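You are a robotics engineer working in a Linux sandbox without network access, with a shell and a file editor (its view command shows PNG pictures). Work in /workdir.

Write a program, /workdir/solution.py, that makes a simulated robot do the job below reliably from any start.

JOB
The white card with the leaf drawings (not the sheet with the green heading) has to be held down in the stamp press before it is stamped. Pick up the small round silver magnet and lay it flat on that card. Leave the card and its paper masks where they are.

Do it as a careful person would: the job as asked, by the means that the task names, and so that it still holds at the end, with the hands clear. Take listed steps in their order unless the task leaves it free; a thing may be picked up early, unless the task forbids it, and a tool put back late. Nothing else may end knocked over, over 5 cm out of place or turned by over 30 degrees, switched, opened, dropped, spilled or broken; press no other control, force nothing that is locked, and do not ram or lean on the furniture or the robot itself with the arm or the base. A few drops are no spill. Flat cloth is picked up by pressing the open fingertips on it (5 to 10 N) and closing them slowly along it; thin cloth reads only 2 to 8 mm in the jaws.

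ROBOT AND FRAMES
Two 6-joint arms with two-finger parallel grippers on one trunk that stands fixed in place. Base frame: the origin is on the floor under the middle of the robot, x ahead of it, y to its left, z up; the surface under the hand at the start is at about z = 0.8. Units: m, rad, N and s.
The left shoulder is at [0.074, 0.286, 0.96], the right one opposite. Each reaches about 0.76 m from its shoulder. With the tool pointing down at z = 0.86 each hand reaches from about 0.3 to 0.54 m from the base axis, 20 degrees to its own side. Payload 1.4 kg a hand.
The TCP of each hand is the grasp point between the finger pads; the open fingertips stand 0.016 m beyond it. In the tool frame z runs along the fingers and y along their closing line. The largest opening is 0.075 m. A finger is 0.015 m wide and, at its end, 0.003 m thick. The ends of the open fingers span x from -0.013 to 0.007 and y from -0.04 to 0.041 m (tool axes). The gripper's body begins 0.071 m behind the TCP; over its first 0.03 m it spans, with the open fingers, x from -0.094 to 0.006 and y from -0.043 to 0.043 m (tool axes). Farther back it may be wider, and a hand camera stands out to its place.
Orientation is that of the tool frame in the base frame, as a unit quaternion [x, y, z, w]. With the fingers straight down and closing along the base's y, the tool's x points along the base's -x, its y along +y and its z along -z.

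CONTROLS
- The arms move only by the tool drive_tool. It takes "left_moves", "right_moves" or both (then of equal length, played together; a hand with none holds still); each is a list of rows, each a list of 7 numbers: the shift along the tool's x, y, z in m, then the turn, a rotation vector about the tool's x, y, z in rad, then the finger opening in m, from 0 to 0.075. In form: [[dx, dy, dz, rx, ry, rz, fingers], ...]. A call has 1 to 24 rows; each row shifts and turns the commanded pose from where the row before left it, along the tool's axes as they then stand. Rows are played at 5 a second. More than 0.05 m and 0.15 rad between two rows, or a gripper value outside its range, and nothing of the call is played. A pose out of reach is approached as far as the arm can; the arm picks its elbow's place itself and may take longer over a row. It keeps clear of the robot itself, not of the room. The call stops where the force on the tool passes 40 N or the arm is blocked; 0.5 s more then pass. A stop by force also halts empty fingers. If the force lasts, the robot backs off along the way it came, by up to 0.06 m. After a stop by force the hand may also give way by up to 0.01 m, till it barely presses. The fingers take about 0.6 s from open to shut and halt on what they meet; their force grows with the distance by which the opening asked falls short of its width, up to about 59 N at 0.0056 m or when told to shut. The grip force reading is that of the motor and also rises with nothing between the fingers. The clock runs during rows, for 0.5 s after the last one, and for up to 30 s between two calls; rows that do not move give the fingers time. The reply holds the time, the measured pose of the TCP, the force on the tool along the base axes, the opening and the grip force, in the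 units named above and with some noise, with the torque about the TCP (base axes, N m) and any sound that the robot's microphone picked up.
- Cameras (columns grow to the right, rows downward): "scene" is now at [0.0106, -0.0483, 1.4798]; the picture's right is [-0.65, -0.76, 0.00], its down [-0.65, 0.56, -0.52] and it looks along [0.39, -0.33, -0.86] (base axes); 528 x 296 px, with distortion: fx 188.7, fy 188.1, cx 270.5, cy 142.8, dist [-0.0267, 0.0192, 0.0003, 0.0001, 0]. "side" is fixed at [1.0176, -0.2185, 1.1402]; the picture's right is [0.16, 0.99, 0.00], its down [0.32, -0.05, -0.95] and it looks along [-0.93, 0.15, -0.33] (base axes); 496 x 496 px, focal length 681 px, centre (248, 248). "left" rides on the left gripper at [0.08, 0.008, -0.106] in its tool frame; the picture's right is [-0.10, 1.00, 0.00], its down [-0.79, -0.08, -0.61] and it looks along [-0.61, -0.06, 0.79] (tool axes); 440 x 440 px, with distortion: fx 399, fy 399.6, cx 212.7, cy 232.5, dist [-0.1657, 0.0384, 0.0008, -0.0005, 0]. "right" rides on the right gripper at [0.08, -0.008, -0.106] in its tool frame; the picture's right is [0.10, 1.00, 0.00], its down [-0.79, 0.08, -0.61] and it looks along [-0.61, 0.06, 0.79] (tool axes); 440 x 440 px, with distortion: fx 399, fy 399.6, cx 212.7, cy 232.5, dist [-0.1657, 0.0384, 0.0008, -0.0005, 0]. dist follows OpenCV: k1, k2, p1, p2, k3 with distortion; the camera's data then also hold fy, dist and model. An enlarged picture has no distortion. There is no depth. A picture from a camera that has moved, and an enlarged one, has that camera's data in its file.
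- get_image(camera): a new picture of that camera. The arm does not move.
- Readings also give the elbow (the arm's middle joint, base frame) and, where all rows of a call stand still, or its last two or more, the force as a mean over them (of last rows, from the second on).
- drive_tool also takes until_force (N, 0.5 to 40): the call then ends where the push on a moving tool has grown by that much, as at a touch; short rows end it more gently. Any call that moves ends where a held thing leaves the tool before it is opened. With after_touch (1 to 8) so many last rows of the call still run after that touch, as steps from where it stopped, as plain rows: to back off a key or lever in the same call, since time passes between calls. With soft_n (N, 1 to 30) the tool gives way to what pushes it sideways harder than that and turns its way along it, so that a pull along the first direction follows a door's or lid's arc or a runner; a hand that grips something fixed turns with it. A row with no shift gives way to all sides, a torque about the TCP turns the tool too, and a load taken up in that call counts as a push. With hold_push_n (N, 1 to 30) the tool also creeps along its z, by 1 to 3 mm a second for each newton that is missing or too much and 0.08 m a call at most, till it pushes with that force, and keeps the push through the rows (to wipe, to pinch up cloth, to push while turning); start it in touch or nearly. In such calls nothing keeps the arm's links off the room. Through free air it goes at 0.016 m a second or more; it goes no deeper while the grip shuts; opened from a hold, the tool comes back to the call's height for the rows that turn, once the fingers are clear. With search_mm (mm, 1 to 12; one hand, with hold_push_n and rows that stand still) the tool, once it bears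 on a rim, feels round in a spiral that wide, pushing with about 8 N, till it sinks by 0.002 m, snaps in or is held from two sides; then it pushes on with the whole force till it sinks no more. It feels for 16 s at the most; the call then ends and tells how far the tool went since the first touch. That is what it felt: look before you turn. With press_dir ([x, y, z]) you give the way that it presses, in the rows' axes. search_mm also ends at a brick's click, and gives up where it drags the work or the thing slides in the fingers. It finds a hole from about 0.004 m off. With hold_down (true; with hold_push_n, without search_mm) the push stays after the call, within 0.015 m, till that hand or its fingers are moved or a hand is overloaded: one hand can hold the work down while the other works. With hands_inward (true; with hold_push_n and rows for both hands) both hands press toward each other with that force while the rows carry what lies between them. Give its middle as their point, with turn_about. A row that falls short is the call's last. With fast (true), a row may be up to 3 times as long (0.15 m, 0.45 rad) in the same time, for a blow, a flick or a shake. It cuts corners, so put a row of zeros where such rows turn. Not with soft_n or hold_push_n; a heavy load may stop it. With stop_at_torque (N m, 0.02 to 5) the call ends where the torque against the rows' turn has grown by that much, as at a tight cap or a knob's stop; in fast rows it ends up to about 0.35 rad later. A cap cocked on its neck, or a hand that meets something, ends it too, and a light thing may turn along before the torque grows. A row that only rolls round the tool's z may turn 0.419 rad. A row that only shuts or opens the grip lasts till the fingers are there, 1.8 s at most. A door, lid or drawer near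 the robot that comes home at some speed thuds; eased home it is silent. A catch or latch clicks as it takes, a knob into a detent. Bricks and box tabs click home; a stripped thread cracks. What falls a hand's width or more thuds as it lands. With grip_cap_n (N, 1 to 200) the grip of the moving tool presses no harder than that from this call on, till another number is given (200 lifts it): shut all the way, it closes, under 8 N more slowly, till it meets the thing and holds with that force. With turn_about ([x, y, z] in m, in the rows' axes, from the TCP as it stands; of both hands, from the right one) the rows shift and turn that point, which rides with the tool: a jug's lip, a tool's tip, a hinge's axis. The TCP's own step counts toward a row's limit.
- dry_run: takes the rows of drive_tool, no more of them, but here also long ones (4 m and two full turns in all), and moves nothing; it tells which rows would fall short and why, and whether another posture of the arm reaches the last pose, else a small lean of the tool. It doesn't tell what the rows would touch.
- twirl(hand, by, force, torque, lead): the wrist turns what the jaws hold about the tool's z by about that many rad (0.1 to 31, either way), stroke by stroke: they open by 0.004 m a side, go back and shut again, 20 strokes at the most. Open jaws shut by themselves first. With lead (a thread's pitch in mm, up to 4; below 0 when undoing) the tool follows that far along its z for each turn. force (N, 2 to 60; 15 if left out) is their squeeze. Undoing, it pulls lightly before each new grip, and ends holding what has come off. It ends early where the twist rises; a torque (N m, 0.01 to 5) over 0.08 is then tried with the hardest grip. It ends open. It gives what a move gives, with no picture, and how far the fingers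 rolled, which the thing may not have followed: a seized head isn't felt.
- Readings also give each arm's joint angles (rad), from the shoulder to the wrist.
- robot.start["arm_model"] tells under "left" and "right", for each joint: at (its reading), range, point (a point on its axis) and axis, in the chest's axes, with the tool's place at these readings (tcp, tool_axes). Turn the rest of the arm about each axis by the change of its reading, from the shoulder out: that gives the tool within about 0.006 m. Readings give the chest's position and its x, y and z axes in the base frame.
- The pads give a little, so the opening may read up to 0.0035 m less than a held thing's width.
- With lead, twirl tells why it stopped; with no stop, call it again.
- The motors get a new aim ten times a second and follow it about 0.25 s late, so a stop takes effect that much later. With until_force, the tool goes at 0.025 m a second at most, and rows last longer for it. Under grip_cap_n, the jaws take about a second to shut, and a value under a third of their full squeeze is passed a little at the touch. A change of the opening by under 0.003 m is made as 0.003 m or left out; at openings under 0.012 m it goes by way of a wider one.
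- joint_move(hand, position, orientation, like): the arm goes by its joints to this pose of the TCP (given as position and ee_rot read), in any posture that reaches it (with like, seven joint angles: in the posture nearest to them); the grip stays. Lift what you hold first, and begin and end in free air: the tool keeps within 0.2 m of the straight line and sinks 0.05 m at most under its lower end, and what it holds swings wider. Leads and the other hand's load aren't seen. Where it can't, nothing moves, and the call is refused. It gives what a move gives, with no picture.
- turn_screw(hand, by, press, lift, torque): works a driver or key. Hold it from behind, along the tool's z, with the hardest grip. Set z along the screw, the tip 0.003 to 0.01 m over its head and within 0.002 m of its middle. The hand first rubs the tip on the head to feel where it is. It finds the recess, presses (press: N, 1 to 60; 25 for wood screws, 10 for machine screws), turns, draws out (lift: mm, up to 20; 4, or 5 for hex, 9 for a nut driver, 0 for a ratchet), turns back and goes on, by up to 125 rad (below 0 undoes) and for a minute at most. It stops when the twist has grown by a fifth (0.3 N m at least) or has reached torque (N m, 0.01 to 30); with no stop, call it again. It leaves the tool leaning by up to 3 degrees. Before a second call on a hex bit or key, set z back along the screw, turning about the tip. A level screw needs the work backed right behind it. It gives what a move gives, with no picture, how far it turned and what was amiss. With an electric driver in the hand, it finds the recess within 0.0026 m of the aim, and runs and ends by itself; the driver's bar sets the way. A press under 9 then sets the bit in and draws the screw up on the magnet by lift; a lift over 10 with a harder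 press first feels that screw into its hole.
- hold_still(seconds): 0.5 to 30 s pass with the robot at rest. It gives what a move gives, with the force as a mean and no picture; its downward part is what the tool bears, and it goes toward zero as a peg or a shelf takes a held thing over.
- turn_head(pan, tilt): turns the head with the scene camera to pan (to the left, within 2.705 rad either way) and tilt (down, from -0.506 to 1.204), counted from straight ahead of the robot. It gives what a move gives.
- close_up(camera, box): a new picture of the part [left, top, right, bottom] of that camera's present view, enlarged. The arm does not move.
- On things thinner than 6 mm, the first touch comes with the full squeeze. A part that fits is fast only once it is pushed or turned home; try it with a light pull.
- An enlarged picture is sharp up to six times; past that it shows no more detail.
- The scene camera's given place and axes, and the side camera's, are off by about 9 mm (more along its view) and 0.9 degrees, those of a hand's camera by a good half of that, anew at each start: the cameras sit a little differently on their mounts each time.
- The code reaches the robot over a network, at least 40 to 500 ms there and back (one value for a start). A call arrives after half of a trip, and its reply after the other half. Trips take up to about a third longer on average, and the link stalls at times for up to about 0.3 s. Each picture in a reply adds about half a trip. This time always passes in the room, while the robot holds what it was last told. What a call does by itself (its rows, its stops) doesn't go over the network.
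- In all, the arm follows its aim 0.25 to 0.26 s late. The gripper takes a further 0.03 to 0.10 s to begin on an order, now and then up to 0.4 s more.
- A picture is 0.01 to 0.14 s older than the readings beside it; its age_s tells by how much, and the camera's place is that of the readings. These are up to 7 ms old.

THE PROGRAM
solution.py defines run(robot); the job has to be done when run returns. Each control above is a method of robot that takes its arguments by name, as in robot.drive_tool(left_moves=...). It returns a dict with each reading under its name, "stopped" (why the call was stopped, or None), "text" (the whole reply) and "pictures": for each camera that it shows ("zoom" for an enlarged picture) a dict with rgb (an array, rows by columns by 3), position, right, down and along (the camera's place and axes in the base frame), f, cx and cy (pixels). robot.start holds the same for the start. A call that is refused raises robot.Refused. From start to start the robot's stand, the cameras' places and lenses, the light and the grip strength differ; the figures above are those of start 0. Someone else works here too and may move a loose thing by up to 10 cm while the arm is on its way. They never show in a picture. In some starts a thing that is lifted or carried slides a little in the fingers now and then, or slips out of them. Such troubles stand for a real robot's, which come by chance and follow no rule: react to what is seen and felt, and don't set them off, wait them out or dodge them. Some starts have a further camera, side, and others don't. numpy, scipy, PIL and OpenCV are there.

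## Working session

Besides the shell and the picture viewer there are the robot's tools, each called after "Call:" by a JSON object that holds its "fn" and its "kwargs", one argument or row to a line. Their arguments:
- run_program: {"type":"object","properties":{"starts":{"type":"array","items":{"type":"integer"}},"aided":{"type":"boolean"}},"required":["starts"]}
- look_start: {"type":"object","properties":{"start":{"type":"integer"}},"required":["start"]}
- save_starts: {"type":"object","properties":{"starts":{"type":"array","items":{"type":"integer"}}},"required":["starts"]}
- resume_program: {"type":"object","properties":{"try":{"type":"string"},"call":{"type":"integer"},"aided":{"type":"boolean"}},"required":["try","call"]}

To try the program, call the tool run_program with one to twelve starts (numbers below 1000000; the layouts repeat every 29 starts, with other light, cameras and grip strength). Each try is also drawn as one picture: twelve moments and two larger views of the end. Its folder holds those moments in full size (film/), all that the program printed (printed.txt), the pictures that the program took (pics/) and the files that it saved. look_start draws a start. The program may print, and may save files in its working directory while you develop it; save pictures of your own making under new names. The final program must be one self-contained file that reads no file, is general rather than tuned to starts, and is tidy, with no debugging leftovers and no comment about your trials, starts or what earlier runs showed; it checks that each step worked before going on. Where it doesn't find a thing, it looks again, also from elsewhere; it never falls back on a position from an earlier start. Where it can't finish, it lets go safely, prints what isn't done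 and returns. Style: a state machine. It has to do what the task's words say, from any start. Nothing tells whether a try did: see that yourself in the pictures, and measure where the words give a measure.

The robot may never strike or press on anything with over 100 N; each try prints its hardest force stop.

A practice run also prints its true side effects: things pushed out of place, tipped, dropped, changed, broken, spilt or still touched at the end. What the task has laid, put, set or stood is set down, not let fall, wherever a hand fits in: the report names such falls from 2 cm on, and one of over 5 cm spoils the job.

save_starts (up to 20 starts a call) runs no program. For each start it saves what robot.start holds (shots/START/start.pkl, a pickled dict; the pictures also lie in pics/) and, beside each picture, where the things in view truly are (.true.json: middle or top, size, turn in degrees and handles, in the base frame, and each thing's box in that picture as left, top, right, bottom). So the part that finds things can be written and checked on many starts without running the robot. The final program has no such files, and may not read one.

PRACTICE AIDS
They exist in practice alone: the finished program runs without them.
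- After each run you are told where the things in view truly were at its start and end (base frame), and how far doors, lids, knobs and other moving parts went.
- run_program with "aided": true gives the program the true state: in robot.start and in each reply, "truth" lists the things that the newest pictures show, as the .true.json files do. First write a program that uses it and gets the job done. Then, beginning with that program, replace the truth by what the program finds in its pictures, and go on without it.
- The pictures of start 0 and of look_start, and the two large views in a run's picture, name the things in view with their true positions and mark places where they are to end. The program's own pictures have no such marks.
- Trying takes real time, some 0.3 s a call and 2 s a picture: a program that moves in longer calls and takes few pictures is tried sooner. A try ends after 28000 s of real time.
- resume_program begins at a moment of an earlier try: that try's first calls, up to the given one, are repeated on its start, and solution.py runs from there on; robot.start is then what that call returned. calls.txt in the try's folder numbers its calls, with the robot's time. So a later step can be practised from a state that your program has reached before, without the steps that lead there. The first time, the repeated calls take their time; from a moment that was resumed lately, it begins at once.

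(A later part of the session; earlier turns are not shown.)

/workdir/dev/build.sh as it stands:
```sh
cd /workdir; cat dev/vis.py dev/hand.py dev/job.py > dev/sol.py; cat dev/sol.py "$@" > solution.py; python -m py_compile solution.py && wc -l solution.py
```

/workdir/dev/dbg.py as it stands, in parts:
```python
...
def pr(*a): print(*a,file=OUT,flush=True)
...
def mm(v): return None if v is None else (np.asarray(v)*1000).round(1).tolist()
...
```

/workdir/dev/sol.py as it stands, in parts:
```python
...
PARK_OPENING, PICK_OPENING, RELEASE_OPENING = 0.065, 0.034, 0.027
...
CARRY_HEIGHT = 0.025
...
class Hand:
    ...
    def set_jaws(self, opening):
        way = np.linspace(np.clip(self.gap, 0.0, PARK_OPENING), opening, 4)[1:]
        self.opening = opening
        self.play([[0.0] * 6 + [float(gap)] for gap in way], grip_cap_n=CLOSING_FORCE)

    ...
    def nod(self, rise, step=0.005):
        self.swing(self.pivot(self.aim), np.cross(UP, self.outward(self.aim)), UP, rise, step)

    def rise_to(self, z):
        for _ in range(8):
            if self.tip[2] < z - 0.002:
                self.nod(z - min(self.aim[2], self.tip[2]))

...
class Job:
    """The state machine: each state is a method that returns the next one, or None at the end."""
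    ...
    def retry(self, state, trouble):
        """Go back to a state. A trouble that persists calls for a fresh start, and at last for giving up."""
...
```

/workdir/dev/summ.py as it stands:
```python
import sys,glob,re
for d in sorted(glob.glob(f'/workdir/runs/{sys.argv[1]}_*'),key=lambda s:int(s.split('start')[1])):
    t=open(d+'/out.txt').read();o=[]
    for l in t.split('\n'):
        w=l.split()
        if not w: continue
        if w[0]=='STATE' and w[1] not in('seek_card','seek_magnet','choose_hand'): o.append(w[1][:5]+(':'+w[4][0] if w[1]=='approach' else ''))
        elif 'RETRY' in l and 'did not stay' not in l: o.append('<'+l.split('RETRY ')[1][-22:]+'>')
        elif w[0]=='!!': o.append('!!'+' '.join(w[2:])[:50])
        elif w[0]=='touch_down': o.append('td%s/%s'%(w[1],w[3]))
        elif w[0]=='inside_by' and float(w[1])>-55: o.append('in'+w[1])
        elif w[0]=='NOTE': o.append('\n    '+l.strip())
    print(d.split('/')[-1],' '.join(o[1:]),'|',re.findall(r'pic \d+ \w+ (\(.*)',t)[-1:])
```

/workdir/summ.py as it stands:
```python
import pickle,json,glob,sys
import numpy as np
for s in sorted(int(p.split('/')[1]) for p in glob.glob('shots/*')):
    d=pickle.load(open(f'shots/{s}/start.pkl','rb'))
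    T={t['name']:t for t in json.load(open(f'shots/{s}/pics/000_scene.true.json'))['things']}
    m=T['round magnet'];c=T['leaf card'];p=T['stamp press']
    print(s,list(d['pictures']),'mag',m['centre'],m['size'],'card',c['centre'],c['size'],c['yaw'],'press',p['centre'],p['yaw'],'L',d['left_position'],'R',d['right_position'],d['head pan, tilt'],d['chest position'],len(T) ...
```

Call:
{"fn": "run_program", "kwargs": {
  "starts": [42,43,44,45,46,47,48,49,50,51,52,53],
  "aided": true
}}

```text
start 42: the program ran to its end; ended at 95 s after 58 calls; force stops 0; side effects: none; picture: runs/023_start42/film.png
truly, at the start (base frame, m): round magnet middle [0.55, 0.05, 0.803], turned -90.0 degrees; leaf card middle [0.43, -0.065, 0.809], turned -90.0 degrees; big acorn mask middle [0.376, -0.041, 0.808], turned -90.0 degrees; round acorn mask middle [0.409, -0.071, 0.808], turned -90.0 degrees; slim acorn mask middle [0.399, -0.052, 0.808], turned -90.0 degrees; beech leaf mask middle [0.429, -0.094, 0.809], turned -90.0 degrees; stamp press middle [0.43, -0.072, 0.808], turned -90.0 degrees; clear press lid middle [0.43, -0.232, 0.811], turned to 180.6 degrees (shut 0.0, open 180.0); birch leaf mask middle [0.443, -0.055, 0.809], turned -90.0 degrees; maple leaf mask middle [0.474, -0.086, 0.809], turned -90.0 degrees; rust card base middle [0.565, 0.325, 0.8], turned -93.0 degrees; scrap dish middle [0.525, -0.415, 0.815], turned -90.0 degrees; bone folder middle [0.576, 0.412, 0.803], turned -2.0 degrees
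truly, at the end (base frame, m): round magnet middle [0.407, -0.028, 0.81], turned -107.0 degrees; leaf card middle [0.431, -0.067, 0.809], turned -90.0 degrees; clear press lid middle [0.43, -0.234, 0.811], turned to 180.6 degrees (shut 0.0, open 180.0); scrap dish middle [0.525, -0.415, 0.815], turned -90.0 degrees; rust card base middle [0.565, 0.325, 0.8], turned -93.0 degrees; bone folder middle [0.576, 0.412, 0.803], turned -2.0 degrees; scoring board middle [0.58, 0.505, 0.805], turned -90.0 degrees; white card offcut middle [0.525, 0.625, 0.8], turned -111.0 degrees; bent tweezers middle [0.577, -0.267, 0.81], turned 7.0 degrees; tweezers leg middle [0.573, -0.261, 0.808], turned to -0.0 degrees (shut 0.0, open 4.0); woodgrain stamp middle [0.62, -0.318, 0.804], turned -87.0 degrees; beech leaf mask middle [0.43, -0.096, 0.809], turned -90.0 degrees; brown card offcut middle [0.55, 0.665, 0.8], turned -76.0 degrees; round acorn mask middle [0.41, -0.073, 0.808], turned -90.0 degrees; stamp press middle [0.431, -0.074, 0.808], turned -90.0 degrees; maple leaf mask middle [0.475, -0.088, 0.809], turned -90.0 degrees
truly, parts that move: clear press lid turns from 0 (shut) to 180 (open) degrees: 180.6 at the start, 180.6 to 180.6 on the way, 180.6 at the end; tweezers leg turns from 0 (shut) to 4 (open) degrees: -0 at the start, -0 to -0 on the way, -0 at the end
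Done: the magnet lies flat on the leaf card.

start 43: the program ran to its end; ended at 93 s after 61 calls; force stops 0; side effects: none; picture: runs/023_start43/film.png
truly, at the start (base frame, m): round magnet middle [0.55, 0.05, 0.803], turned -90.0 degrees; leaf card middle [0.43, -0.065, 0.809], turned -90.0 degrees; big acorn mask middle [0.376, -0.041, 0.808], turned -90.0 degrees; round acorn mask middle [0.409, -0.071, 0.808], turned -90.0 degrees; slim acorn mask middle [0.399, -0.052, 0.808], turned -90.0 degrees; beech leaf mask middle [0.429, -0.094, 0.809], turned -90.0 degrees; stamp press middle [0.43, -0.072, 0.808], turned -90.0 degrees; birch leaf mask middle [0.443, -0.055, 0.809], turned -90.0 degrees; clear press lid middle [0.43, -0.232, 0.811], turned to 180.6 degrees (shut 0.0, open 180.0); maple leaf mask middle [0.474, -0.086, 0.809], turned -90.0 degrees; rust card base middle [0.565, 0.325, 0.8], turned -93.0 degrees; scrap dish middle [0.525, -0.415, 0.815], turned -90.0 degrees; woodgrain stamp middle [0.62, -0.318, 0.804], turned -87.0 degrees; bone folder middle [0.576, 0.412, 0.803], turned -2.0 degrees; black craft mat middle [0.713, -0.063, 0.801], turned -90.0 degrees
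truly, at the end (base frame, m): round magnet middle [0.405, -0.028, 0.81], turned -108.0 degrees; leaf card middle [0.431, -0.066, 0.809], turned -90.0 degrees; clear press lid middle [0.43, -0.233, 0.811], turned to 180.6 degrees (shut 0.0, open 180.0); scrap dish middle [0.525, -0.415, 0.815], turned -90.0 degrees; rust card base middle [0.565, 0.325, 0.8], turned -93.0 degrees; bone folder middle [0.576, 0.412, 0.803], turned -2.0 degrees; scoring board middle [0.58, 0.505, 0.805], turned -90.0 degrees; bent tweezers middle [0.577, -0.267, 0.81], turned 7.0 degrees; white card offcut middle [0.525, 0.625, 0.8], turned -111.0 degrees; tweezers leg middle [0.573, -0.261, 0.807], turned to -0.0 degrees (shut 0.0, open 4.0); woodgrain stamp middle [0.62, -0.318, 0.804], turned -87.0 degrees; beech leaf mask middle [0.43, -0.095, 0.809], turned -90.0 degrees; round acorn mask middle [0.409, -0.072, 0.808], turned -90.0 degrees; brown card offcut middle [0.55, 0.665, 0.8], turned -76.0 degrees; stamp press middle [0.431, -0.074, 0.808], turned -90.0 degrees; maple leaf mask middle [0.475, -0.087, 0.809], turned -90.0 degrees
truly, parts that move: clear press lid turns from 0 (shut) to 180 (open) degrees: 180.6 at the start, 180.6 to 180.6 on the way, 180.6 at the end; tweezers leg turns from 0 (shut) to 4 (open) degrees: -0 at the start, -0 to -0 on the way, -0 at the end
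Done: the magnet lies flat on the leaf card.

start 44: the program ran to its end; ended at 78 s after 55 calls; force stops 0; side effects: none; picture: runs/023_start44/film.png
truly, at the start (base frame, m): round magnet middle [0.55, 0.05, 0.803], turned -90.0 degrees; leaf card middle [0.43, -0.065, 0.809], turned -90.0 degrees; big acorn mask middle [0.376, -0.041, 0.808], turned -90.0 degrees; round acorn mask middle [0.409, -0.071, 0.808], turned -90.0 degrees; slim acorn mask middle [0.399, -0.052, 0.808], turned -90.0 degrees; beech leaf mask middle [0.429, -0.094, 0.809], turned -90.0 degrees; clear press lid middle [0.43, -0.232, 0.811], turned to 180.6 degrees (shut 0.0, open 180.0); stamp press middle [0.43, -0.072, 0.808], turned -90.0 degrees; birch leaf mask middle [0.443, -0.055, 0.809], turned -90.0 degrees; maple leaf mask middle [0.474, -0.086, 0.809], turned -90.0 degrees; rust card base middle [0.565, 0.325, 0.8], turned -93.0 degrees; scrap dish middle [0.525, -0.415, 0.815], turned -90.0 degrees; bone folder middle [0.576, 0.412, 0.803], turned -2.0 degrees
truly, at the end (base frame, m): round magnet middle [0.416, -0.031, 0.81], turned -107.0 degrees; leaf card middle [0.43, -0.065, 0.809], turned -90.0 degrees; clear press lid middle [0.43, -0.232, 0.811], turned to 180.6 degrees (shut 0.0, open 180.0); scrap dish middle [0.525, -0.415, 0.815], turned -90.0 degrees; rust card base middle [0.565, 0.325, 0.8], turned -93.0 degrees; bone folder middle [0.576, 0.412, 0.803], turned -2.0 degrees; scoring board middle [0.58, 0.505, 0.805], turned -90.0 degrees; white card offcut middle [0.525, 0.625, 0.8], turned -111.0 degrees; bent tweezers middle [0.577, -0.267, 0.81], turned 7.0 degrees; tweezers leg middle [0.573, -0.261, 0.807], turned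 to -0.0 degrees (shut 0.0, open 4.0); woodgrain stamp middle [0.62, -0.318, 0.804], turned -87.0 degrees; beech leaf mask middle [0.429, -0.094, 0.809], turned -90.0 degrees; brown card offcut middle [0.55, 0.665, 0.8], turned -76.0 degrees; round acorn mask middle [0.408, -0.071, 0.808], turned -90.0 degrees; stamp press middle [0.43, -0.073, 0.808], turned -90.0 degrees; maple leaf mask middle [0.474, -0.086, 0.809], turned -90.0 degrees
truly, parts that move: clear press lid turns from 0 (shut) to 180 (open) degrees: 180.6 at the start, 180.6 to 180.6 on the way, 180.6 at the end; tweezers leg turns from 0 (shut) to 4 (open) degrees: -0 at the start, -0 to -0 on the way, -0 at the end
Done: the magnet lies flat on the leaf card.

start 45: the program ran to its end; ended at 87 s after 59 calls; force stops 0; side effects: none; picture: runs/023_start45/film.png
truly, at the start (base frame, m): round magnet middle [0.55, 0.05, 0.803], turned -90.0 degrees; leaf card middle [0.43, -0.065, 0.809], turned -90.0 degrees; big acorn mask middle [0.376, -0.041, 0.808], turned -90.0 degrees; round acorn mask middle [0.409, -0.071, 0.808], turned -90.0 degrees; slim acorn mask middle [0.399, -0.052, 0.808], turned -90.0 degrees; beech leaf mask middle [0.429, -0.094, 0.809], turned -90.0 degrees; stamp press middle [0.43, -0.072, 0.808], turned -90.0 degrees; clear press lid middle [0.43, -0.232, 0.811], turned to 180.6 degrees (shut 0.0, open 180.0); birch leaf mask middle [0.443, -0.055, 0.809], turned -90.0 degrees; maple leaf mask middle [0.474, -0.086, 0.809], turned -90.0 degrees; rust card base middle [0.565, 0.325, 0.8], turned -93.0 degrees; scrap dish middle [0.525, -0.415, 0.815], turned -90.0 degrees; bone folder middle [0.576, 0.412, 0.803], turned -2.0 degrees
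truly, at the end (base frame, m): round magnet middle [0.412, -0.03, 0.81], turned -107.0 degrees; leaf card middle [0.431, -0.066, 0.809], turned -90.0 degrees; clear press lid middle [0.431, -0.233, 0.811], turned to 180.6 degrees (shut 0.0, open 180.0); scrap dish middle [0.525, -0.415, 0.815], turned -90.0 degrees; rust card base middle [0.565, 0.325, 0.8], turned -93.0 degrees; bone folder middle [0.576, 0.412, 0.803], turned -2.0 degrees; scoring board middle [0.58, 0.505, 0.805], turned -90.0 degrees; white card offcut middle [0.525, 0.625, 0.8], turned -111.0 degrees; bent tweezers middle [0.577, -0.267, 0.81], turned 7.0 degrees; tweezers leg middle [0.573, -0.261, 0.807], turned to -0.0 degrees (shut 0.0, open 4.0); woodgrain stamp middle [0.62, -0.318, 0.804], turned -87.0 degrees; beech leaf mask middle [0.43, -0.095, 0.809], turned -90.0 degrees; brown card offcut middle [0.55, 0.665, 0.8], turned -76.0 degrees; round acorn mask middle [0.409, -0.072, 0.808], turned -90.0 degrees; stamp press middle [0.431, -0.073, 0.808], turned -90.0 degrees; maple leaf mask middle [0.475, -0.087, 0.809], turned -90.0 degrees
truly, parts that move: clear press lid turns from 0 (shut) to 180 (open) degrees: 180.6 at the start, 180.6 to 180.6 on the way, 180.6 at the end; tweezers leg turns from 0 (shut) to 4 (open) degrees: -0 at the start, -0 to -0 on the way, -0 at the end
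Done: the magnet lies flat on the leaf card.

start 46: the program ran to its end; ended at 107 s after 56 calls; force stops 0; side effects: none; picture: runs/023_start46/film.png
truly, at the start (base frame, m): round magnet middle [0.55, 0.05, 0.803], turned -90.0 degrees; leaf card middle [0.43, -0.065, 0.809], turned -90.0 degrees; big acorn mask middle [0.376, -0.041, 0.808], turned -90.0 degrees; slim acorn mask middle [0.399, -0.052, 0.808], turned -90.0 degrees; round acorn mask middle [0.409, -0.071, 0.808], turned -90.0 degrees; beech leaf mask middle [0.429, -0.094, 0.809], turned -90.0 degrees; stamp press middle [0.43, -0.072, 0.808], turned -90.0 degrees; birch leaf mask middle [0.443, -0.055, 0.809], turned -90.0 degrees; maple leaf mask middle [0.474, -0.086, 0.809], turned -90.0 degrees; clear press lid middle [0.43, -0.232, 0.811], turned to 180.6 degrees (shut 0.0, open 180.0); rust card base middle [0.565, 0.325, 0.8], turned -93.0 degrees; bone folder middle [0.576, 0.412, 0.803], turned -2.0 degrees
truly, at the end (base frame, m): round magnet middle [0.413, -0.028, 0.81], turned -108.0 degrees; leaf card middle [0.431, -0.067, 0.809], turned -90.0 degrees; clear press lid middle [0.43, -0.234, 0.811], turned to 180.6 degrees (shut 0.0, open 180.0); scrap dish middle [0.525, -0.415, 0.815], turned -90.0 degrees; rust card base middle [0.565, 0.325, 0.8], turned -93.0 degrees; bone folder middle [0.576, 0.412, 0.803], turned -2.0 degrees; scoring board middle [0.58, 0.505, 0.805], turned -90.0 degrees; bent tweezers middle [0.577, -0.268, 0.81], turned 7.0 degrees; white card offcut middle [0.525, 0.625, 0.8], turned -111.0 degrees; tweezers leg middle [0.573, -0.261, 0.807], turned to -0.0 degrees (shut 0.0, open 4.0); beech leaf mask middle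 [0.43, -0.096, 0.809], turned -90.0 degrees; woodgrain stamp middle [0.62, -0.318, 0.804], turned -87.0 degrees; round acorn mask middle [0.409, -0.073, 0.808], turned -90.0 degrees; brown card offcut middle [0.55, 0.665, 0.8], turned -76.0 degrees; stamp press middle [0.431, -0.074, 0.808], turned -90.0 degrees; maple leaf mask middle [0.475, -0.088, 0.809], turned -90.0 degrees
truly, parts that move: clear press lid turns from 0 (shut) to 180 (open) degrees: 180.6 at the start, 180.6 to 180.6 on the way, 180.6 at the end; tweezers leg turns from 0 (shut) to 4 (open) degrees: -0 at the start, -0 to -0 on the way, -0 at the end
Done: the magnet lies flat on the leaf card.

start 47: the program ran to its end; ended at 98 s after 59 calls; force stops 0; side effects: none; picture: runs/023_start47/film.png
truly, at the start (base frame, m): round magnet middle [0.55, 0.05, 0.803], turned -90.0 degrees; leaf card middle [0.43, -0.065, 0.809], turned -90.0 degrees; clear press lid middle [0.43, -0.232, 0.811], turned to 180.6 degrees (shut 0.0, open 180.0); beech leaf mask middle [0.429, -0.094, 0.809], turned -90.0 degrees; round acorn mask middle [0.409, -0.071, 0.808], turned -90.0 degrees; slim acorn mask middle [0.399, -0.052, 0.808], turned -90.0 degrees; big acorn mask middle [0.376, -0.041, 0.808], turned -90.0 degrees; stamp press middle [0.43, -0.072, 0.808], turned -90.0 degrees; maple leaf mask middle [0.474, -0.086, 0.809], turned -90.0 degrees; birch leaf mask middle [0.443, -0.055, 0.809], turned -90.0 degrees; bent tweezers middle [0.577, -0.267, 0.81], turned 7.0 degrees; tweezers leg middle [0.573, -0.261, 0.807], turned to -0.0 degrees (shut 0.0, open 4.0); scrap dish middle [0.525, -0.415, 0.815], turned -90.0 degrees; woodgrain stamp middle [0.62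, -0.318, 0.804], turned -87.0 degrees; rust card base middle [0.565, 0.325, 0.8], turned -93.0 degrees; small acorn mask middle [0.662, -0.083, 0.802], turned -115.0 degrees
truly, at the end (base frame, m): round magnet middle [0.408, -0.031, 0.81], turned -108.0 degrees; leaf card middle [0.43, -0.066, 0.809], turned -90.0 degrees; clear press lid middle [0.43, -0.232, 0.811], turned to 180.6 degrees (shut 0.0, open 180.0); scrap dish middle [0.525, -0.415, 0.815], turned -90.0 degrees; rust card base middle [0.565, 0.325, 0.8], turned -93.0 degrees; bone folder middle [0.576, 0.412, 0.803], turned -2.0 degrees; scoring board middle [0.58, 0.505, 0.805], turned -90.0 degrees; bent tweezers middle [0.577, -0.267, 0.81], turned 7.0 degrees; white card offcut middle [0.525, 0.625, 0.8], turned -111.0 degrees; tweezers leg middle [0.573, -0.261, 0.808], turned to -0.0 degrees (shut 0.0, open 4.0); woodgrain stamp middle [0.62, -0.318, 0.804], turned -87.0 degrees; beech leaf mask middle [0.429, -0.095, 0.809], turned -90.0 degrees; brown card offcut middle [0.55, 0.665, 0.8], turned -76.0 degrees; round acorn mask middle [0.408, -0.072, 0.808], turned -90.0 degrees; stamp press middle [0.43, -0.073, 0.808], turned -90.0 degrees; maple leaf mask middle [0.474, -0.086, 0.809], turned -90.0 degrees
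truly, parts that move: clear press lid turns from 0 (shut) to 180 (open) degrees: 180.6 at the start, 180.6 to 180.6 on the way, 180.6 at the end; tweezers leg turns from 0 (shut) to 4 (open) degrees: -0 at the start, -0 to -0 on the way, -0 at the end
Done: the magnet lies flat on the leaf card.

start 48: the program ran to its end; ended at 92 s after 58 calls; force stops 0; side effects: none; picture: runs/023_start48/film.png
truly, at the start (base frame, m): round magnet middle [0.55, 0.05, 0.803], turned -90.0 degrees; leaf card middle [0.43, -0.065, 0.809], turned -90.0 degrees; clear press lid middle [0.43, -0.232, 0.811], turned to 180.6 degrees (shut 0.0, open 180.0); beech leaf mask middle [0.429, -0.094, 0.809], turned -90.0 degrees; round acorn mask middle [0.409, -0.071, 0.808], turned -90.0 degrees; slim acorn mask middle [0.399, -0.052, 0.808], turned -90.0 degrees; stamp press middle [0.43, -0.072, 0.808], turned -90.0 degrees; big acorn mask middle [0.376, -0.041, 0.808], turned -90.0 degrees; maple leaf mask middle [0.474, -0.086, 0.809], turned -90.0 degrees; birch leaf mask middle [0.443, -0.055, 0.809], turned -90.0 degrees; bent tweezers middle [0.577, -0.267, 0.81], turned 7.0 degrees; tweezers leg middle [0.573, -0.261, 0.807], turned to -0.0 degrees (shut 0.0, open 4.0); scrap dish middle [0.525, -0.415, 0.815], turned -90.0 degrees; woodgrain stamp middle [0.62, -0.318, 0.804], turned -87.0 degrees; small acorn mask middle [0.662, -0.083, 0.802], turned -115.0 degrees; rust card base middle [0.565, 0.325, 0.8], turned -93.0 degrees
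truly, at the end (base frame, m): round magnet middle [0.41, -0.031, 0.81], turned -106.0 degrees; leaf card middle [0.432, -0.067, 0.809], turned -91.0 degrees; clear press lid middle [0.431, -0.233, 0.811], turned to 180.6 degrees (shut 0.0, open 180.0); scrap dish middle [0.525, -0.415, 0.815], turned -90.0 degrees; rust card base middle [0.565, 0.325, 0.8], turned -93.0 degrees; bone folder middle [0.576, 0.412, 0.803], turned -2.0 degrees; scoring board middle [0.58, 0.505, 0.805], turned -90.0 degrees; white card offcut middle [0.525, 0.625, 0.8], turned -111.0 degrees; tweezers leg middle [0.573, -0.261, 0.808], turned to -0.0 degrees (shut 0.0, open 4.0); beech leaf mask middle [0.431, -0.097, 0.809], turned -91.0 degrees; woodgrain stamp middle [0.62, -0.318, 0.804], turned -87.0 degrees; brown card offcut middle [0.55, 0.665, 0.8], turned -76.0 degrees; round acorn mask middle [0.411, -0.073, 0.808], turned -91.0 degrees; stamp press middle [0.432, -0.074, 0.808], turned -90.0 degrees; maple leaf mask middle [0.476, -0.088, 0.809], turned -91.0 degrees; slim acorn mask middle [0.401, -0.054, 0.808], turned -91.0 degrees
truly, parts that move: clear press lid turns from 0 (shut) to 180 (open) degrees: 180.6 at the start, 180.6 to 180.6 on the way, 180.6 at the end; tweezers leg turns from 0 (shut) to 4 (open) degrees: -0 at the start, -0 to -0 on the way, -0 at the end
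Done: the magnet lies flat on the leaf card.

start 49: the program ran to its end; ended at 83 s after 56 calls; force stops 0; side effects: none; picture: runs/023_start49/film.png
truly, at the start (base frame, m): round magnet middle [0.55, 0.05, 0.803], turned -90.0 degrees; leaf card middle [0.43, -0.065, 0.809], turned -90.0 degrees; big acorn mask middle [0.376, -0.041, 0.808], turned -90.0 degrees; round acorn mask middle [0.409, -0.071, 0.808], turned -90.0 degrees; slim acorn mask middle [0.399, -0.052, 0.808], turned -90.0 degrees; beech leaf mask middle [0.429, -0.094, 0.809], turned -90.0 degrees; stamp press middle [0.43, -0.072, 0.808], turned -90.0 degrees; birch leaf mask middle [0.443, -0.055, 0.809], turned -90.0 degrees; clear press lid middle [0.43, -0.232, 0.811], turned to 180.6 degrees (shut 0.0, open 180.0); maple leaf mask middle [0.474, -0.086, 0.809], turned -90.0 degrees; rust card base middle [0.565, 0.325, 0.8], turned -93.0 degrees; small acorn mask middle [0.662, -0.083, 0.802], turned -115.0 degrees; scrap dish middle [0.525, -0.415, 0.815], turned -90.0 degrees; woodgrain stamp middle [0.62, -0.318, 0.804], turned -87.0 degrees; bone folder middle [0.576, 0.412, 0.803], turned -2.0 degrees; black craft mat middle [0.713, -0.063, 0.801], turned -90.0 degrees
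truly, at the end (base frame, m): round magnet middle [0.409, -0.029, 0.81], turned -107.0 degrees; leaf card middle [0.43, -0.065, 0.809], turned -90.0 degrees; clear press lid middle [0.43, -0.232, 0.811], turned to 180.6 degrees (shut 0.0, open 180.0); scrap dish middle [0.525, -0.415, 0.815], turned -90.0 degrees; rust card base middle [0.565, 0.325, 0.8], turned -93.0 degrees; bone folder middle [0.576, 0.412, 0.803], turned -2.0 degrees; scoring board middle [0.58, 0.505, 0.805], turned -90.0 degrees; white card offcut middle [0.525, 0.625, 0.8], turned -111.0 degrees; tweezers leg middle [0.573, -0.261, 0.807], turned to -0.0 degrees (shut 0.0, open 4.0); woodgrain stamp middle [0.62, -0.318, 0.804], turned -87.0 degrees; beech leaf mask middle [0.429, -0.094, 0.809], turned -90.0 degrees; round acorn mask middle [0.409, -0.071, 0.808], turned -90.0 degrees; brown card offcut middle [0.55, 0.665, 0.8], turned -76.0 degrees; stamp press middle [0.43, -0.072, 0.808], turned -90.0 degrees; maple leaf mask middle [0.474, -0.085, 0.809], turned -90.0 degrees; slim acorn mask middle [0.399, -0.052, 0.808], turned -90.0 degrees
truly, parts that move: clear press lid turns from 0 (shut) to 180 (open) degrees: 180.6 at the start, 180.6 to 180.6 on the way, 180.6 at the end; tweezers leg turns from 0 (shut) to 4 (open) degrees: -0 at the start, -0 to -0 on the way, -0 at the end
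Done: the magnet lies flat on the leaf card.

start 50: the program ran to its end; ended at 92 s after 58 calls; force stops 0; side effects: none; picture: runs/023_start50/film.png
truly, at the start (base frame, m): round magnet middle [0.55, 0.05, 0.803], turned -90.0 degrees; leaf card middle [0.43, -0.065, 0.809], turned -90.0 degrees; round acorn mask middle [0.409, -0.071, 0.808], turned -90.0 degrees; big acorn mask middle [0.376, -0.041, 0.808], turned -90.0 degrees; slim acorn mask middle [0.399, -0.052, 0.808], turned -90.0 degrees; beech leaf mask middle [0.429, -0.094, 0.809], turned -90.0 degrees; clear press lid middle [0.43, -0.232, 0.811], turned to 180.6 degrees (shut 0.0, open 180.0); stamp press middle [0.43, -0.072, 0.808], turned -90.0 degrees; birch leaf mask middle [0.443, -0.055, 0.809], turned -90.0 degrees; maple leaf mask middle [0.474, -0.086, 0.809], turned -90.0 degrees; bent tweezers middle [0.577, -0.267, 0.81], turned 7.0 degrees; tweezers leg middle [0.573, -0.261, 0.807], turned to -0.0 degrees (shut 0.0, open 4.0); rust card base middle [0.565, 0.325, 0.8], turned -93.0 degrees; scrap dish middle [0.525, -0.415, 0.815], turned -90.0 degrees; woodgrain stamp middle [0.62, -0.318, 0.804], turned -87.0 degrees; bone folder middle [0.576, 0.412, 0.803], turned -2.0 degrees
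truly, at the end (base frame, m): round magnet middle [0.406, -0.03, 0.81], turned -107.0 degrees; leaf card middle [0.432, -0.066, 0.809], turned -90.0 degrees; clear press lid middle [0.431, -0.233, 0.811], turned to 180.6 degrees (shut 0.0, open 180.0); scrap dish middle [0.525, -0.415, 0.815], turned -90.0 degrees; rust card base middle [0.565, 0.325, 0.8], turned -93.0 degrees; bone folder middle [0.576, 0.412, 0.803], turned -2.0 degrees; scoring board middle [0.58, 0.505, 0.805], turned -90.0 degrees; white card offcut middle [0.525, 0.625, 0.8], turned -111.0 degrees; tweezers leg middle [0.573, -0.261, 0.807], turned to -0.0 degrees (shut 0.0, open 4.0); beech leaf mask middle [0.431, -0.095, 0.809], turned -90.0 degrees; woodgrain stamp middle [0.62, -0.318, 0.804], turned -87.0 degrees; round acorn mask middle [0.41, -0.072, 0.808], turned -90.0 degrees; brown card offcut middle [0.55, 0.665, 0.8], turned -76.0 degrees; stamp press middle [0.432, -0.073, 0.808], turned -90.0 degrees; maple leaf mask middle [0.476, -0.087, 0.809], turned -90.0 degrees; slim acorn mask middle [0.401, -0.053, 0.808], turned -90.0 degrees
truly, parts that move: clear press lid turns from 0 (shut) to 180 (open) degrees: 180.6 at the start, 180.6 to 180.6 on the way, 180.6 at the end; tweezers leg turns from 0 (shut) to 4 (open) degrees: -0 at the start, -0 to -0 on the way, -0 at the end
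Done: the magnet lies flat on the leaf card.

start 51: the program ran to its end; ended at 89 s after 63 calls; force stops 0; side effects: none; picture: runs/023_start51/film.png
truly, at the start (base frame, m): round magnet middle [0.55, 0.05, 0.803], turned -90.0 degrees; leaf card middle [0.43, -0.065, 0.809], turned -90.0 degrees; big acorn mask middle [0.376, -0.041, 0.808], turned -90.0 degrees; round acorn mask middle [0.409, -0.071, 0.808], turned -90.0 degrees; slim acorn mask middle [0.399, -0.052, 0.808], turned -90.0 degrees; beech leaf mask middle [0.429, -0.094, 0.809], turned -90.0 degrees; clear press lid middle [0.43, -0.232, 0.811], turned to 180.6 degrees (shut 0.0, open 180.0); stamp press middle [0.43, -0.072, 0.808], turned -90.0 degrees; birch leaf mask middle [0.443, -0.055, 0.809], turned -90.0 degrees; maple leaf mask middle [0.474, -0.086, 0.809], turned -90.0 degrees; rust card base middle [0.565, 0.325, 0.8], turned -93.0 degrees; scrap dish middle [0.525, -0.415, 0.815], turned -90.0 degrees; bone folder middle [0.576, 0.412, 0.803], turned -2.0 degrees
truly, at the end (base frame, m): round magnet middle [0.409, -0.028, 0.81], turned -106.0 degrees; leaf card middle [0.43, -0.064, 0.809], turned -90.0 degrees; clear press lid middle [0.43, -0.231, 0.811], turned to 180.6 degrees (shut 0.0, open 180.0); scrap dish middle [0.525, -0.415, 0.815], turned -90.0 degrees; rust card base middle [0.565, 0.325, 0.8], turned -93.0 degrees; bone folder middle [0.576, 0.412, 0.803], turned -2.0 degrees; scoring board middle [0.58, 0.505, 0.805], turned -90.0 degrees; white card offcut middle [0.525, 0.625, 0.8], turned -111.0 degrees; tweezers leg middle [0.573, -0.261, 0.807], turned to -0.0 degrees (shut 0.0, open 4.0); woodgrain stamp middle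 [0.62, -0.318, 0.804], turned -87.0 degrees; beech leaf mask middle [0.43, -0.093, 0.809], turned -90.0 degrees; brown card offcut middle [0.55, 0.665, 0.8], turned -76.0 degrees; round acorn mask middle [0.409, -0.07, 0.808], turned -90.0 degrees; stamp press middle [0.43, -0.072, 0.808], turned -90.0 degrees; maple leaf mask middle [0.474, -0.085, 0.809], turned -90.0 degrees; slim acorn mask middle [0.399, -0.051, 0.808], turned -90.0 degrees
truly, parts that move: clear press lid turns from 0 (shut) to 180 (open) degrees: 180.6 at the start, 180.6 to 180.6 on the way, 180.6 at the end; tweezers leg turns from 0 (shut) to 4 (open) degrees: -0 at the start, -0 to -0 on the way, -0 at the end
Done: the magnet lies flat on the leaf card.

start 52: the program ran to its end; ended at 80 s after 55 calls; force stops 0; side effects: none; picture: runs/023_start52/film.png
truly, at the start (base frame, m): round magnet middle [0.55, 0.05, 0.803], turned -90.0 degrees; leaf card middle [0.43, -0.065, 0.809], turned -90.0 degrees; big acorn mask middle [0.376, -0.041, 0.808], turned -90.0 degrees; slim acorn mask middle [0.399, -0.052, 0.808], turned -90.0 degrees; round acorn mask middle [0.409, -0.071, 0.808], turned -90.0 degrees; beech leaf mask middle [0.429, -0.094, 0.809], turned -90.0 degrees; stamp press middle [0.43, -0.072, 0.808], turned -90.0 degrees; birch leaf mask middle [0.443, -0.055, 0.809], turned -90.0 degrees; clear press lid middle [0.43, -0.232, 0.811], turned to 180.6 degrees (shut 0.0, open 180.0); maple leaf mask middle [0.474, -0.086, 0.809], turned -90.0 degrees; rust card base middle [0.565, 0.325, 0.8], turned -93.0 degrees; bone folder middle [0.576, 0.412, 0.803], turned -2.0 degrees
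truly, at the end (base frame, m): round magnet middle [0.411, -0.026, 0.81], turned -106.0 degrees; leaf card middle [0.43, -0.062, 0.809], turned -90.0 degrees; clear press lid middle [0.429, -0.23, 0.811], turned to 180.6 degrees (shut 0.0, open 180.0); scrap dish middle [0.525, -0.415, 0.815], turned -90.0 degrees; rust card base middle [0.565, 0.325, 0.8], turned -93.0 degrees; bone folder middle [0.576, 0.412, 0.803], turned -2.0 degrees; scoring board middle [0.58, 0.505, 0.805], turned -90.0 degrees; bent tweezers middle [0.577, -0.267, 0.81], turned 7.0 degrees; white card offcut middle [0.525, 0.625, 0.8], turned -111.0 degrees; tweezers leg middle [0.573, -0.261, 0.808], turned to -0.0 degrees (shut 0.0, open 4.0); woodgrain stamp middle [0.62, -0.318, 0.804], turned -87.0 degrees; beech leaf mask middle [0.429, -0.092, 0.809], turned -90.0 degrees; brown card offcut middle [0.55, 0.665, 0.8], turned -76.0 degrees; round acorn mask middle [0.409, -0.069, 0.808], turned -90.0 degrees; stamp press middle [0.43, -0.071, 0.808], turned -90.0 degrees; maple leaf mask middle [0.474, -0.083, 0.809], turned -90.0 degrees
truly, parts that move: clear press lid turns from 0 (shut) to 180 (open) degrees: 180.6 at the start, 180.6 to 180.6 on the way, 180.6 at the end; tweezers leg turns from 0 (shut) to 4 (open) degrees: -0 at the start, -0 to -0 on the way, -0 at the end
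Done: the magnet lies flat on the leaf card.

start 53: the program ran to its end; ended at 105 s after 56 calls; force stops 0; side effects: none; picture: runs/023_start53/film.png
truly, at the start (base frame, m): round magnet middle [0.55, 0.05, 0.803], turned -90.0 degrees; leaf card middle [0.43, -0.065, 0.809], turned -90.0 degrees; clear press lid middle [0.43, -0.232, 0.811], turned to 180.6 degrees (shut 0.0, open 180.0); beech leaf mask middle [0.429, -0.094, 0.809], turned -90.0 degrees; round acorn mask middle [0.409, -0.071, 0.808], turned -90.0 degrees; slim acorn mask middle [0.399, -0.052, 0.808], turned -90.0 degrees; big acorn mask middle [0.376, -0.041, 0.808], turned -90.0 degrees; stamp press middle [0.43, -0.072, 0.808], turned -90.0 degrees; maple leaf mask middle [0.474, -0.086, 0.809], turned -90.0 degrees; birch leaf mask middle [0.443, -0.055, 0.809], turned -90.0 degrees; bent tweezers middle [0.577, -0.267, 0.81], turned 7.0 degrees; tweezers leg middle [0.573, -0.261, 0.807], turned to -0.0 degrees (shut 0.0, open 4.0); scrap dish middle [0.525, -0.415, 0.815], turned -90.0 degrees; woodgrain stamp middle [0.62, -0.318, 0.804], turned -87.0 degrees; rust card base middle [0.565, 0.325, 0.8], turned -93.0 degrees; black craft mat middle [0.713, -0.063, 0.801], turned -90.0 degrees
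truly, at the end (base frame, m): round magnet middle [0.411, -0.026, 0.81], turned -106.0 degrees; leaf card middle [0.431, -0.066, 0.809], turned -90.0 degrees; clear press lid middle [0.43, -0.233, 0.811], turned to 180.6 degrees (shut 0.0, open 180.0); scrap dish middle [0.525, -0.415, 0.815], turned -90.0 degrees; rust card base middle [0.565, 0.325, 0.8], turned -93.0 degrees; bone folder middle [0.576, 0.412, 0.803], turned -2.0 degrees; scoring board middle [0.58, 0.505, 0.805], turned -90.0 degrees; white card offcut middle [0.525, 0.625, 0.8], turned -111.0 degrees; bent tweezers middle [0.577, -0.267, 0.81], turned 7.0 degrees; tweezers leg middle [0.573, -0.261, 0.807], turned to -0.0 degrees (shut 0.0, open 4.0); woodgrain stamp middle [0.62, -0.318, 0.804], turned -87.0 degrees; beech leaf mask middle [0.43, -0.095, 0.809], turned -90.0 degrees; brown card offcut middle [0.55, 0.665, 0.8], turned -76.0 degrees; round acorn mask middle [0.409, -0.072, 0.808], turned -90.0 degrees; stamp press middle [0.431, -0.073, 0.808], turned -90.0 degrees; maple leaf mask middle [0.475, -0.087, 0.809], turned -90.0 degrees
truly, parts that move: clear press lid turns from 0 (shut) to 180 (open) degrees: 180.6 at the start, 180.6 to 180.6 on the way, 180.6 at the end; tweezers leg turns from 0 (shut) to 4 (open) degrees: -0 at the start, -0 to -0 on the way, -0 at the end
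Done: the magnet lies flat on the leaf card.
```

```bash
cd /workdir && python dev/summ.py 023 | cut -c1-170 && for s in 48 52 44; do echo == $s; sed -n '/STATE set_down/,/STATE seek_card/p' runs/023_start$s/out.txt | cut -c1-130; done
```

```text
023_start42 appro:l desce strad td-1.6/34.0 grasp carry set_d td-1.7/17.3 relea clear in14.3 | ['([0.407, -0.028, 0.81], 1)']
023_start43 appro:l desce strad td-1.5/34.0 grasp carry set_d td-1.8/17.3 relea clear in16.1 | ['([0.405, -0.028, 0.81], 1)']
023_start44 appro:l desce strad td-1.6/34.0 grasp carry set_d td0.1/17.4 relea clear in19.6 | ['([0.416, -0.031, 0.81], 1)']
023_start45 appro:l desce strad td-1.8/34.0 grasp carry set_d td0.1/17.3 relea clear in17.8 | ['([0.412, -0.03, 0.81], 1)']
023_start46 appro:l desce strad td-1.5/34.0 grasp carry set_d td-1.9/17.3 relea clear in14.0 | ['([0.413, -0.028, 0.81], 1)']
023_start47 appro:l desce strad td-1.6/34.0 grasp carry set_d td-0.7/17.2 relea clear in18.9 | ['([0.408, -0.031, 0.81], 1)']
023_start48 appro:l desce strad td-1.0/33.8 grasp carry set_d td-0.5/17.3 relea clear in15.9 | ['([0.41, -0.031, 0.81], 1)']
023_start49 appro:l desce strad td-1.9/34.0 grasp carry set_d td-1.0/17.3 relea clear in18.2 | ['([0.409, -0.029, 0.81], 1)']
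023_start50 appro:l desce strad td-1.3/34.1 grasp carry set_d td-1.6/17.4 relea clear in17.2 | ['([0.406, -0.03, 0.81], 1)']
023_start51 appro:l desce strad td-1.2/34.0 grasp carry set_d td-0.9/17.3 relea clear in17.2 | ['([0.409, -0.028, 0.81], 1)']
023_start52 appro:l desce strad td-0.7/34.0 grasp carry set_d td-0.9/17.2 relea clear in16.6 | ['([0.411, -0.026, 0.81], 1)']
023_start53 appro:l desce strad td-1.2/34.1 grasp carry set_d td-1.3/17.4 relea clear in14.0 | ['([0.411, -0.026, 0.81], 1)']
== 48
STATE set_down call 36 left tip [415.0, -34.1, 833.5] aimz 829.4 gap 17.3 tilt 27
   pic 36 left ([0.411, -0.03, 0.831], 0)
    find_lean [-1.77  1.48  0.  ]
    look tip [415.0, -34.1, 833.5]
    find_spot [414.1, -33.7, 812.4]
    swing out 3.6 -> [416.7, -36.3, 831.4] lag 5.9 f 1.0
    swing out 1.2 -> [418.0, -37.1, 831.7] lag 5.9 f 1.1
    swing z -3.0 -> [418.5, -37.8, 830.1] lag 7.2 f 1.8
    swing z -3.0 -> [417.4, -36.7, 826.1] lag 6.2 f 1.0
    swing z -3.0 -> [416.5, -35.7, 823.1] lag 6.2 f 0.7
    swing z -3.0 -> [416.2, -35.6, 821.3] lag 7.4 f 1.2
    swing z -3.0 -> [415.0, -34.9, 816.6] lag 5.7 f 0.8
    swing z -3.0 -> [413.7, -33.5, 812.4] lag 4.5 f 2.0
    swing z -3.0 -> [413.7, -33.6, 812.3] lag 7.4 f 1.9
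    swing z -3.0 -> [414.0, -33.8, 812.2] lag 10.3 f 2.2
    swing z -3.0 -> [414.1, -34.0, 812.0] lag 13.0 f 3.9
    touch_down -0.5 gap 17.3
STATE release call 49 left tip [414.1, -34.0, 812.0] aimz 798.9 gap 17.3 tilt 27
    set_jaws gap 27.0 tip [415.6, -32.8, 812.1]
    retry RETRY it did not stay where it was laid
STATE clear_view call 50 left tip [415.6, -32.8, 812.1] aimz 798.9 gap 27.0 tilt 27
    swing z 30.0 -> [417.8, -37.6, 825.3] lag -4.0 f -0.4
    swing z 3.6 -> [417.0, -36.3, 825.1] lag -7.8 f -2.8
    swing z 3.9 -> [418.4, -37.7, 830.8] lag -5.9 f -1.8
    set_jaws gap 65.2 tip [419.6, -39.0, 832.5]
STATE seek_card call 57 left tip [278.2, 416.2, 892.7] aimz 891.0 gap 65.2 tilt 27
== 52
STATE set_down call 34 left tip [416.8, -26.3, 829.4] aimz 825.3 gap 17.2 tilt 27
   pic 34 left ([0.413, -0.027, 0.831], 1)
    find_lean [-0.31 -2.22  0.  ]
    look tip [416.8, -26.3, 829.4]
    find_spot [414.4, -26.6, 808.3]
    swing out 2.3 -> [417.6, -28.4, 825.9] lag 4.9 f 0.8
    swing out 1.2 -> [419.6, -29.8, 825.7] lag 4.4 f 1.4
    swing z -3.0 -> [419.2, -28.6, 824.7] lag 6.3 f 0.9
    swing z -3.0 -> [418.1, -28.2, 821.9] lag 6.5 f 1.2
    swing z -3.0 -> [417.6, -27.9, 818.3] lag 6.0 f 1.4
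    swing z -3.0 -> [416.7, -27.4, 815.4] lag 6.0 f 1.2
    swing z -3.0 -> [417.2, -27.5, 815.2] lag 8.9 f 1.5
    swing z -3.0 -> [414.7, -25.5, 809.9] lag 6.6 f 1.2
    swing z -3.0 -> [414.3, -24.6, 807.7] lag 7.4 f 1.7
    swing z -3.0 -> [414.5, -25.0, 807.5] lag 10.2 f 2.5
    swing z -3.0 -> [414.6, -25.0, 807.4] lag 13.1 f 3.1
    touch_down -0.9 gap 17.2
STATE release call 47 left tip [414.6, -25.0, 807.4] aimz 794.4 gap 17.2 tilt 27
    set_jaws gap 27.3 tip [415.4, -26.0, 807.3]
    retry RETRY it did not stay where it was laid
STATE clear_view call 48 left tip [415.4, -26.0, 807.3] aimz 794.4 gap 27.3 tilt 27
    swing z 30.1 -> [416.5, -28.7, 818.3] lag -6.4 f -2.0
    swing z 6.1 -> [418.7, -29.8, 825.1] lag -5.8 f -1.4
    set_jaws gap 65.3 tip [418.8, -29.6, 824.8]
STATE seek_card call 54 left tip [276.7, 415.7, 891.6] aimz 891.0 gap 65.3 tilt 27
== 44
STATE set_down call 33 left tip [417.8, -37.2, 837.2] aimz 832.2 gap 17.4 tilt 27
   pic 33 left ([0.418, -0.027, 0.831], 1)
    find_lean [2.38 0.81 0.  ]
    look tip [417.8, -37.2, 837.2]
    find_spot [414.4, -40.4, 815.2]
    swing side -1.7 -> [415.9, -40.6, 834.5] lag 7.3 f 1.3
    swing out 3.1 -> [416.5, -41.7, 833.6] lag 5.4 f 0.7
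    swing out 2.0 -> [418.6, -43.3, 834.2] lag 5.3 f 0.9
    swing z -3.0 -> [418.4, -43.0, 831.4] lag 5.6 f 0.4
    swing z -3.0 -> [418.8, -43.5, 831.4] lag 8.5 f 2.0
    swing z -3.0 -> [416.7, -42.0, 825.3] lag 5.4 f 0.5
    swing z -3.0 -> [416.9, -42.4, 825.1] lag 8.2 f 1.6
    swing z -3.0 -> [417.1, -42.5, 823.5] lag 9.6 f 1.9
    swing z -3.0 -> [414.6, -40.6, 815.7] lag 4.8 f 0.9
    swing z -3.0 -> [415.3, -41.4, 815.7] lag 7.8 f 2.7
    swing z -3.0 -> [415.6, -41.1, 815.5] lag 10.6 f 2.2
    swing z -3.0 -> [415.1, -41.6, 815.3] lag 13.4 f 3.5
    touch_down 0.1 gap 17.4
STATE release call 47 left tip [415.1, -41.6, 815.3] aimz 801.9 gap 17.4 tilt 27
    set_jaws gap 27.0 tip [415.8, -41.3, 816.0]
    retry RETRY it did not stay where it was laid
STATE clear_view call 48 left tip [415.8, -41.3, 816.0] aimz 801.9 gap 27.0 tilt 27
    swing z 30.4 -> [416.8, -44.7, 826.3] lag -6.3 f -1.6
    swing z 6.0 -> [417.3, -45.7, 831.9] lag -6.8 f -2.0
    set_jaws gap 65.1 tip [417.5, -46.0, 833.2]
STATE seek_card call 54 left tip [279.0, 418.2, 892.5] aimz 891.0 gap 65.1 tilt 27
```

```bash
cd /workdir && cat > dev/exp13.py <<'EOF'
# when does the press slide
def where(job,tag):
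    r=job.robot._r.get_image(camera=job.hand.side)
    t={t['name']:t for t in r['truth']}
    pr('NOTE',tag,[(n[:5],t[n].get('centre')) for n in ('leaf card','round magnet') if n in t],'tip',mm(job.hand.tip),'f',job.hand.support)
def release(job):
    h=job.hand
    where(job,'down')
    h.nod(h.tip[2]-h.aim[2]-0.003)
    where(job,'eased')
    h.set_jaws(RELEASE_OPENING)
    where(job,'open')
    h.rise_to(job.ground+CARRY_HEIGHT)
    where(job,'up')
    return job.retry(job.clear_view,'it did not stay')
Job.release=release
EOF
bash dev/build.sh dev/dbg.py dev/exp13.py
```

```text
830 solution.py
```

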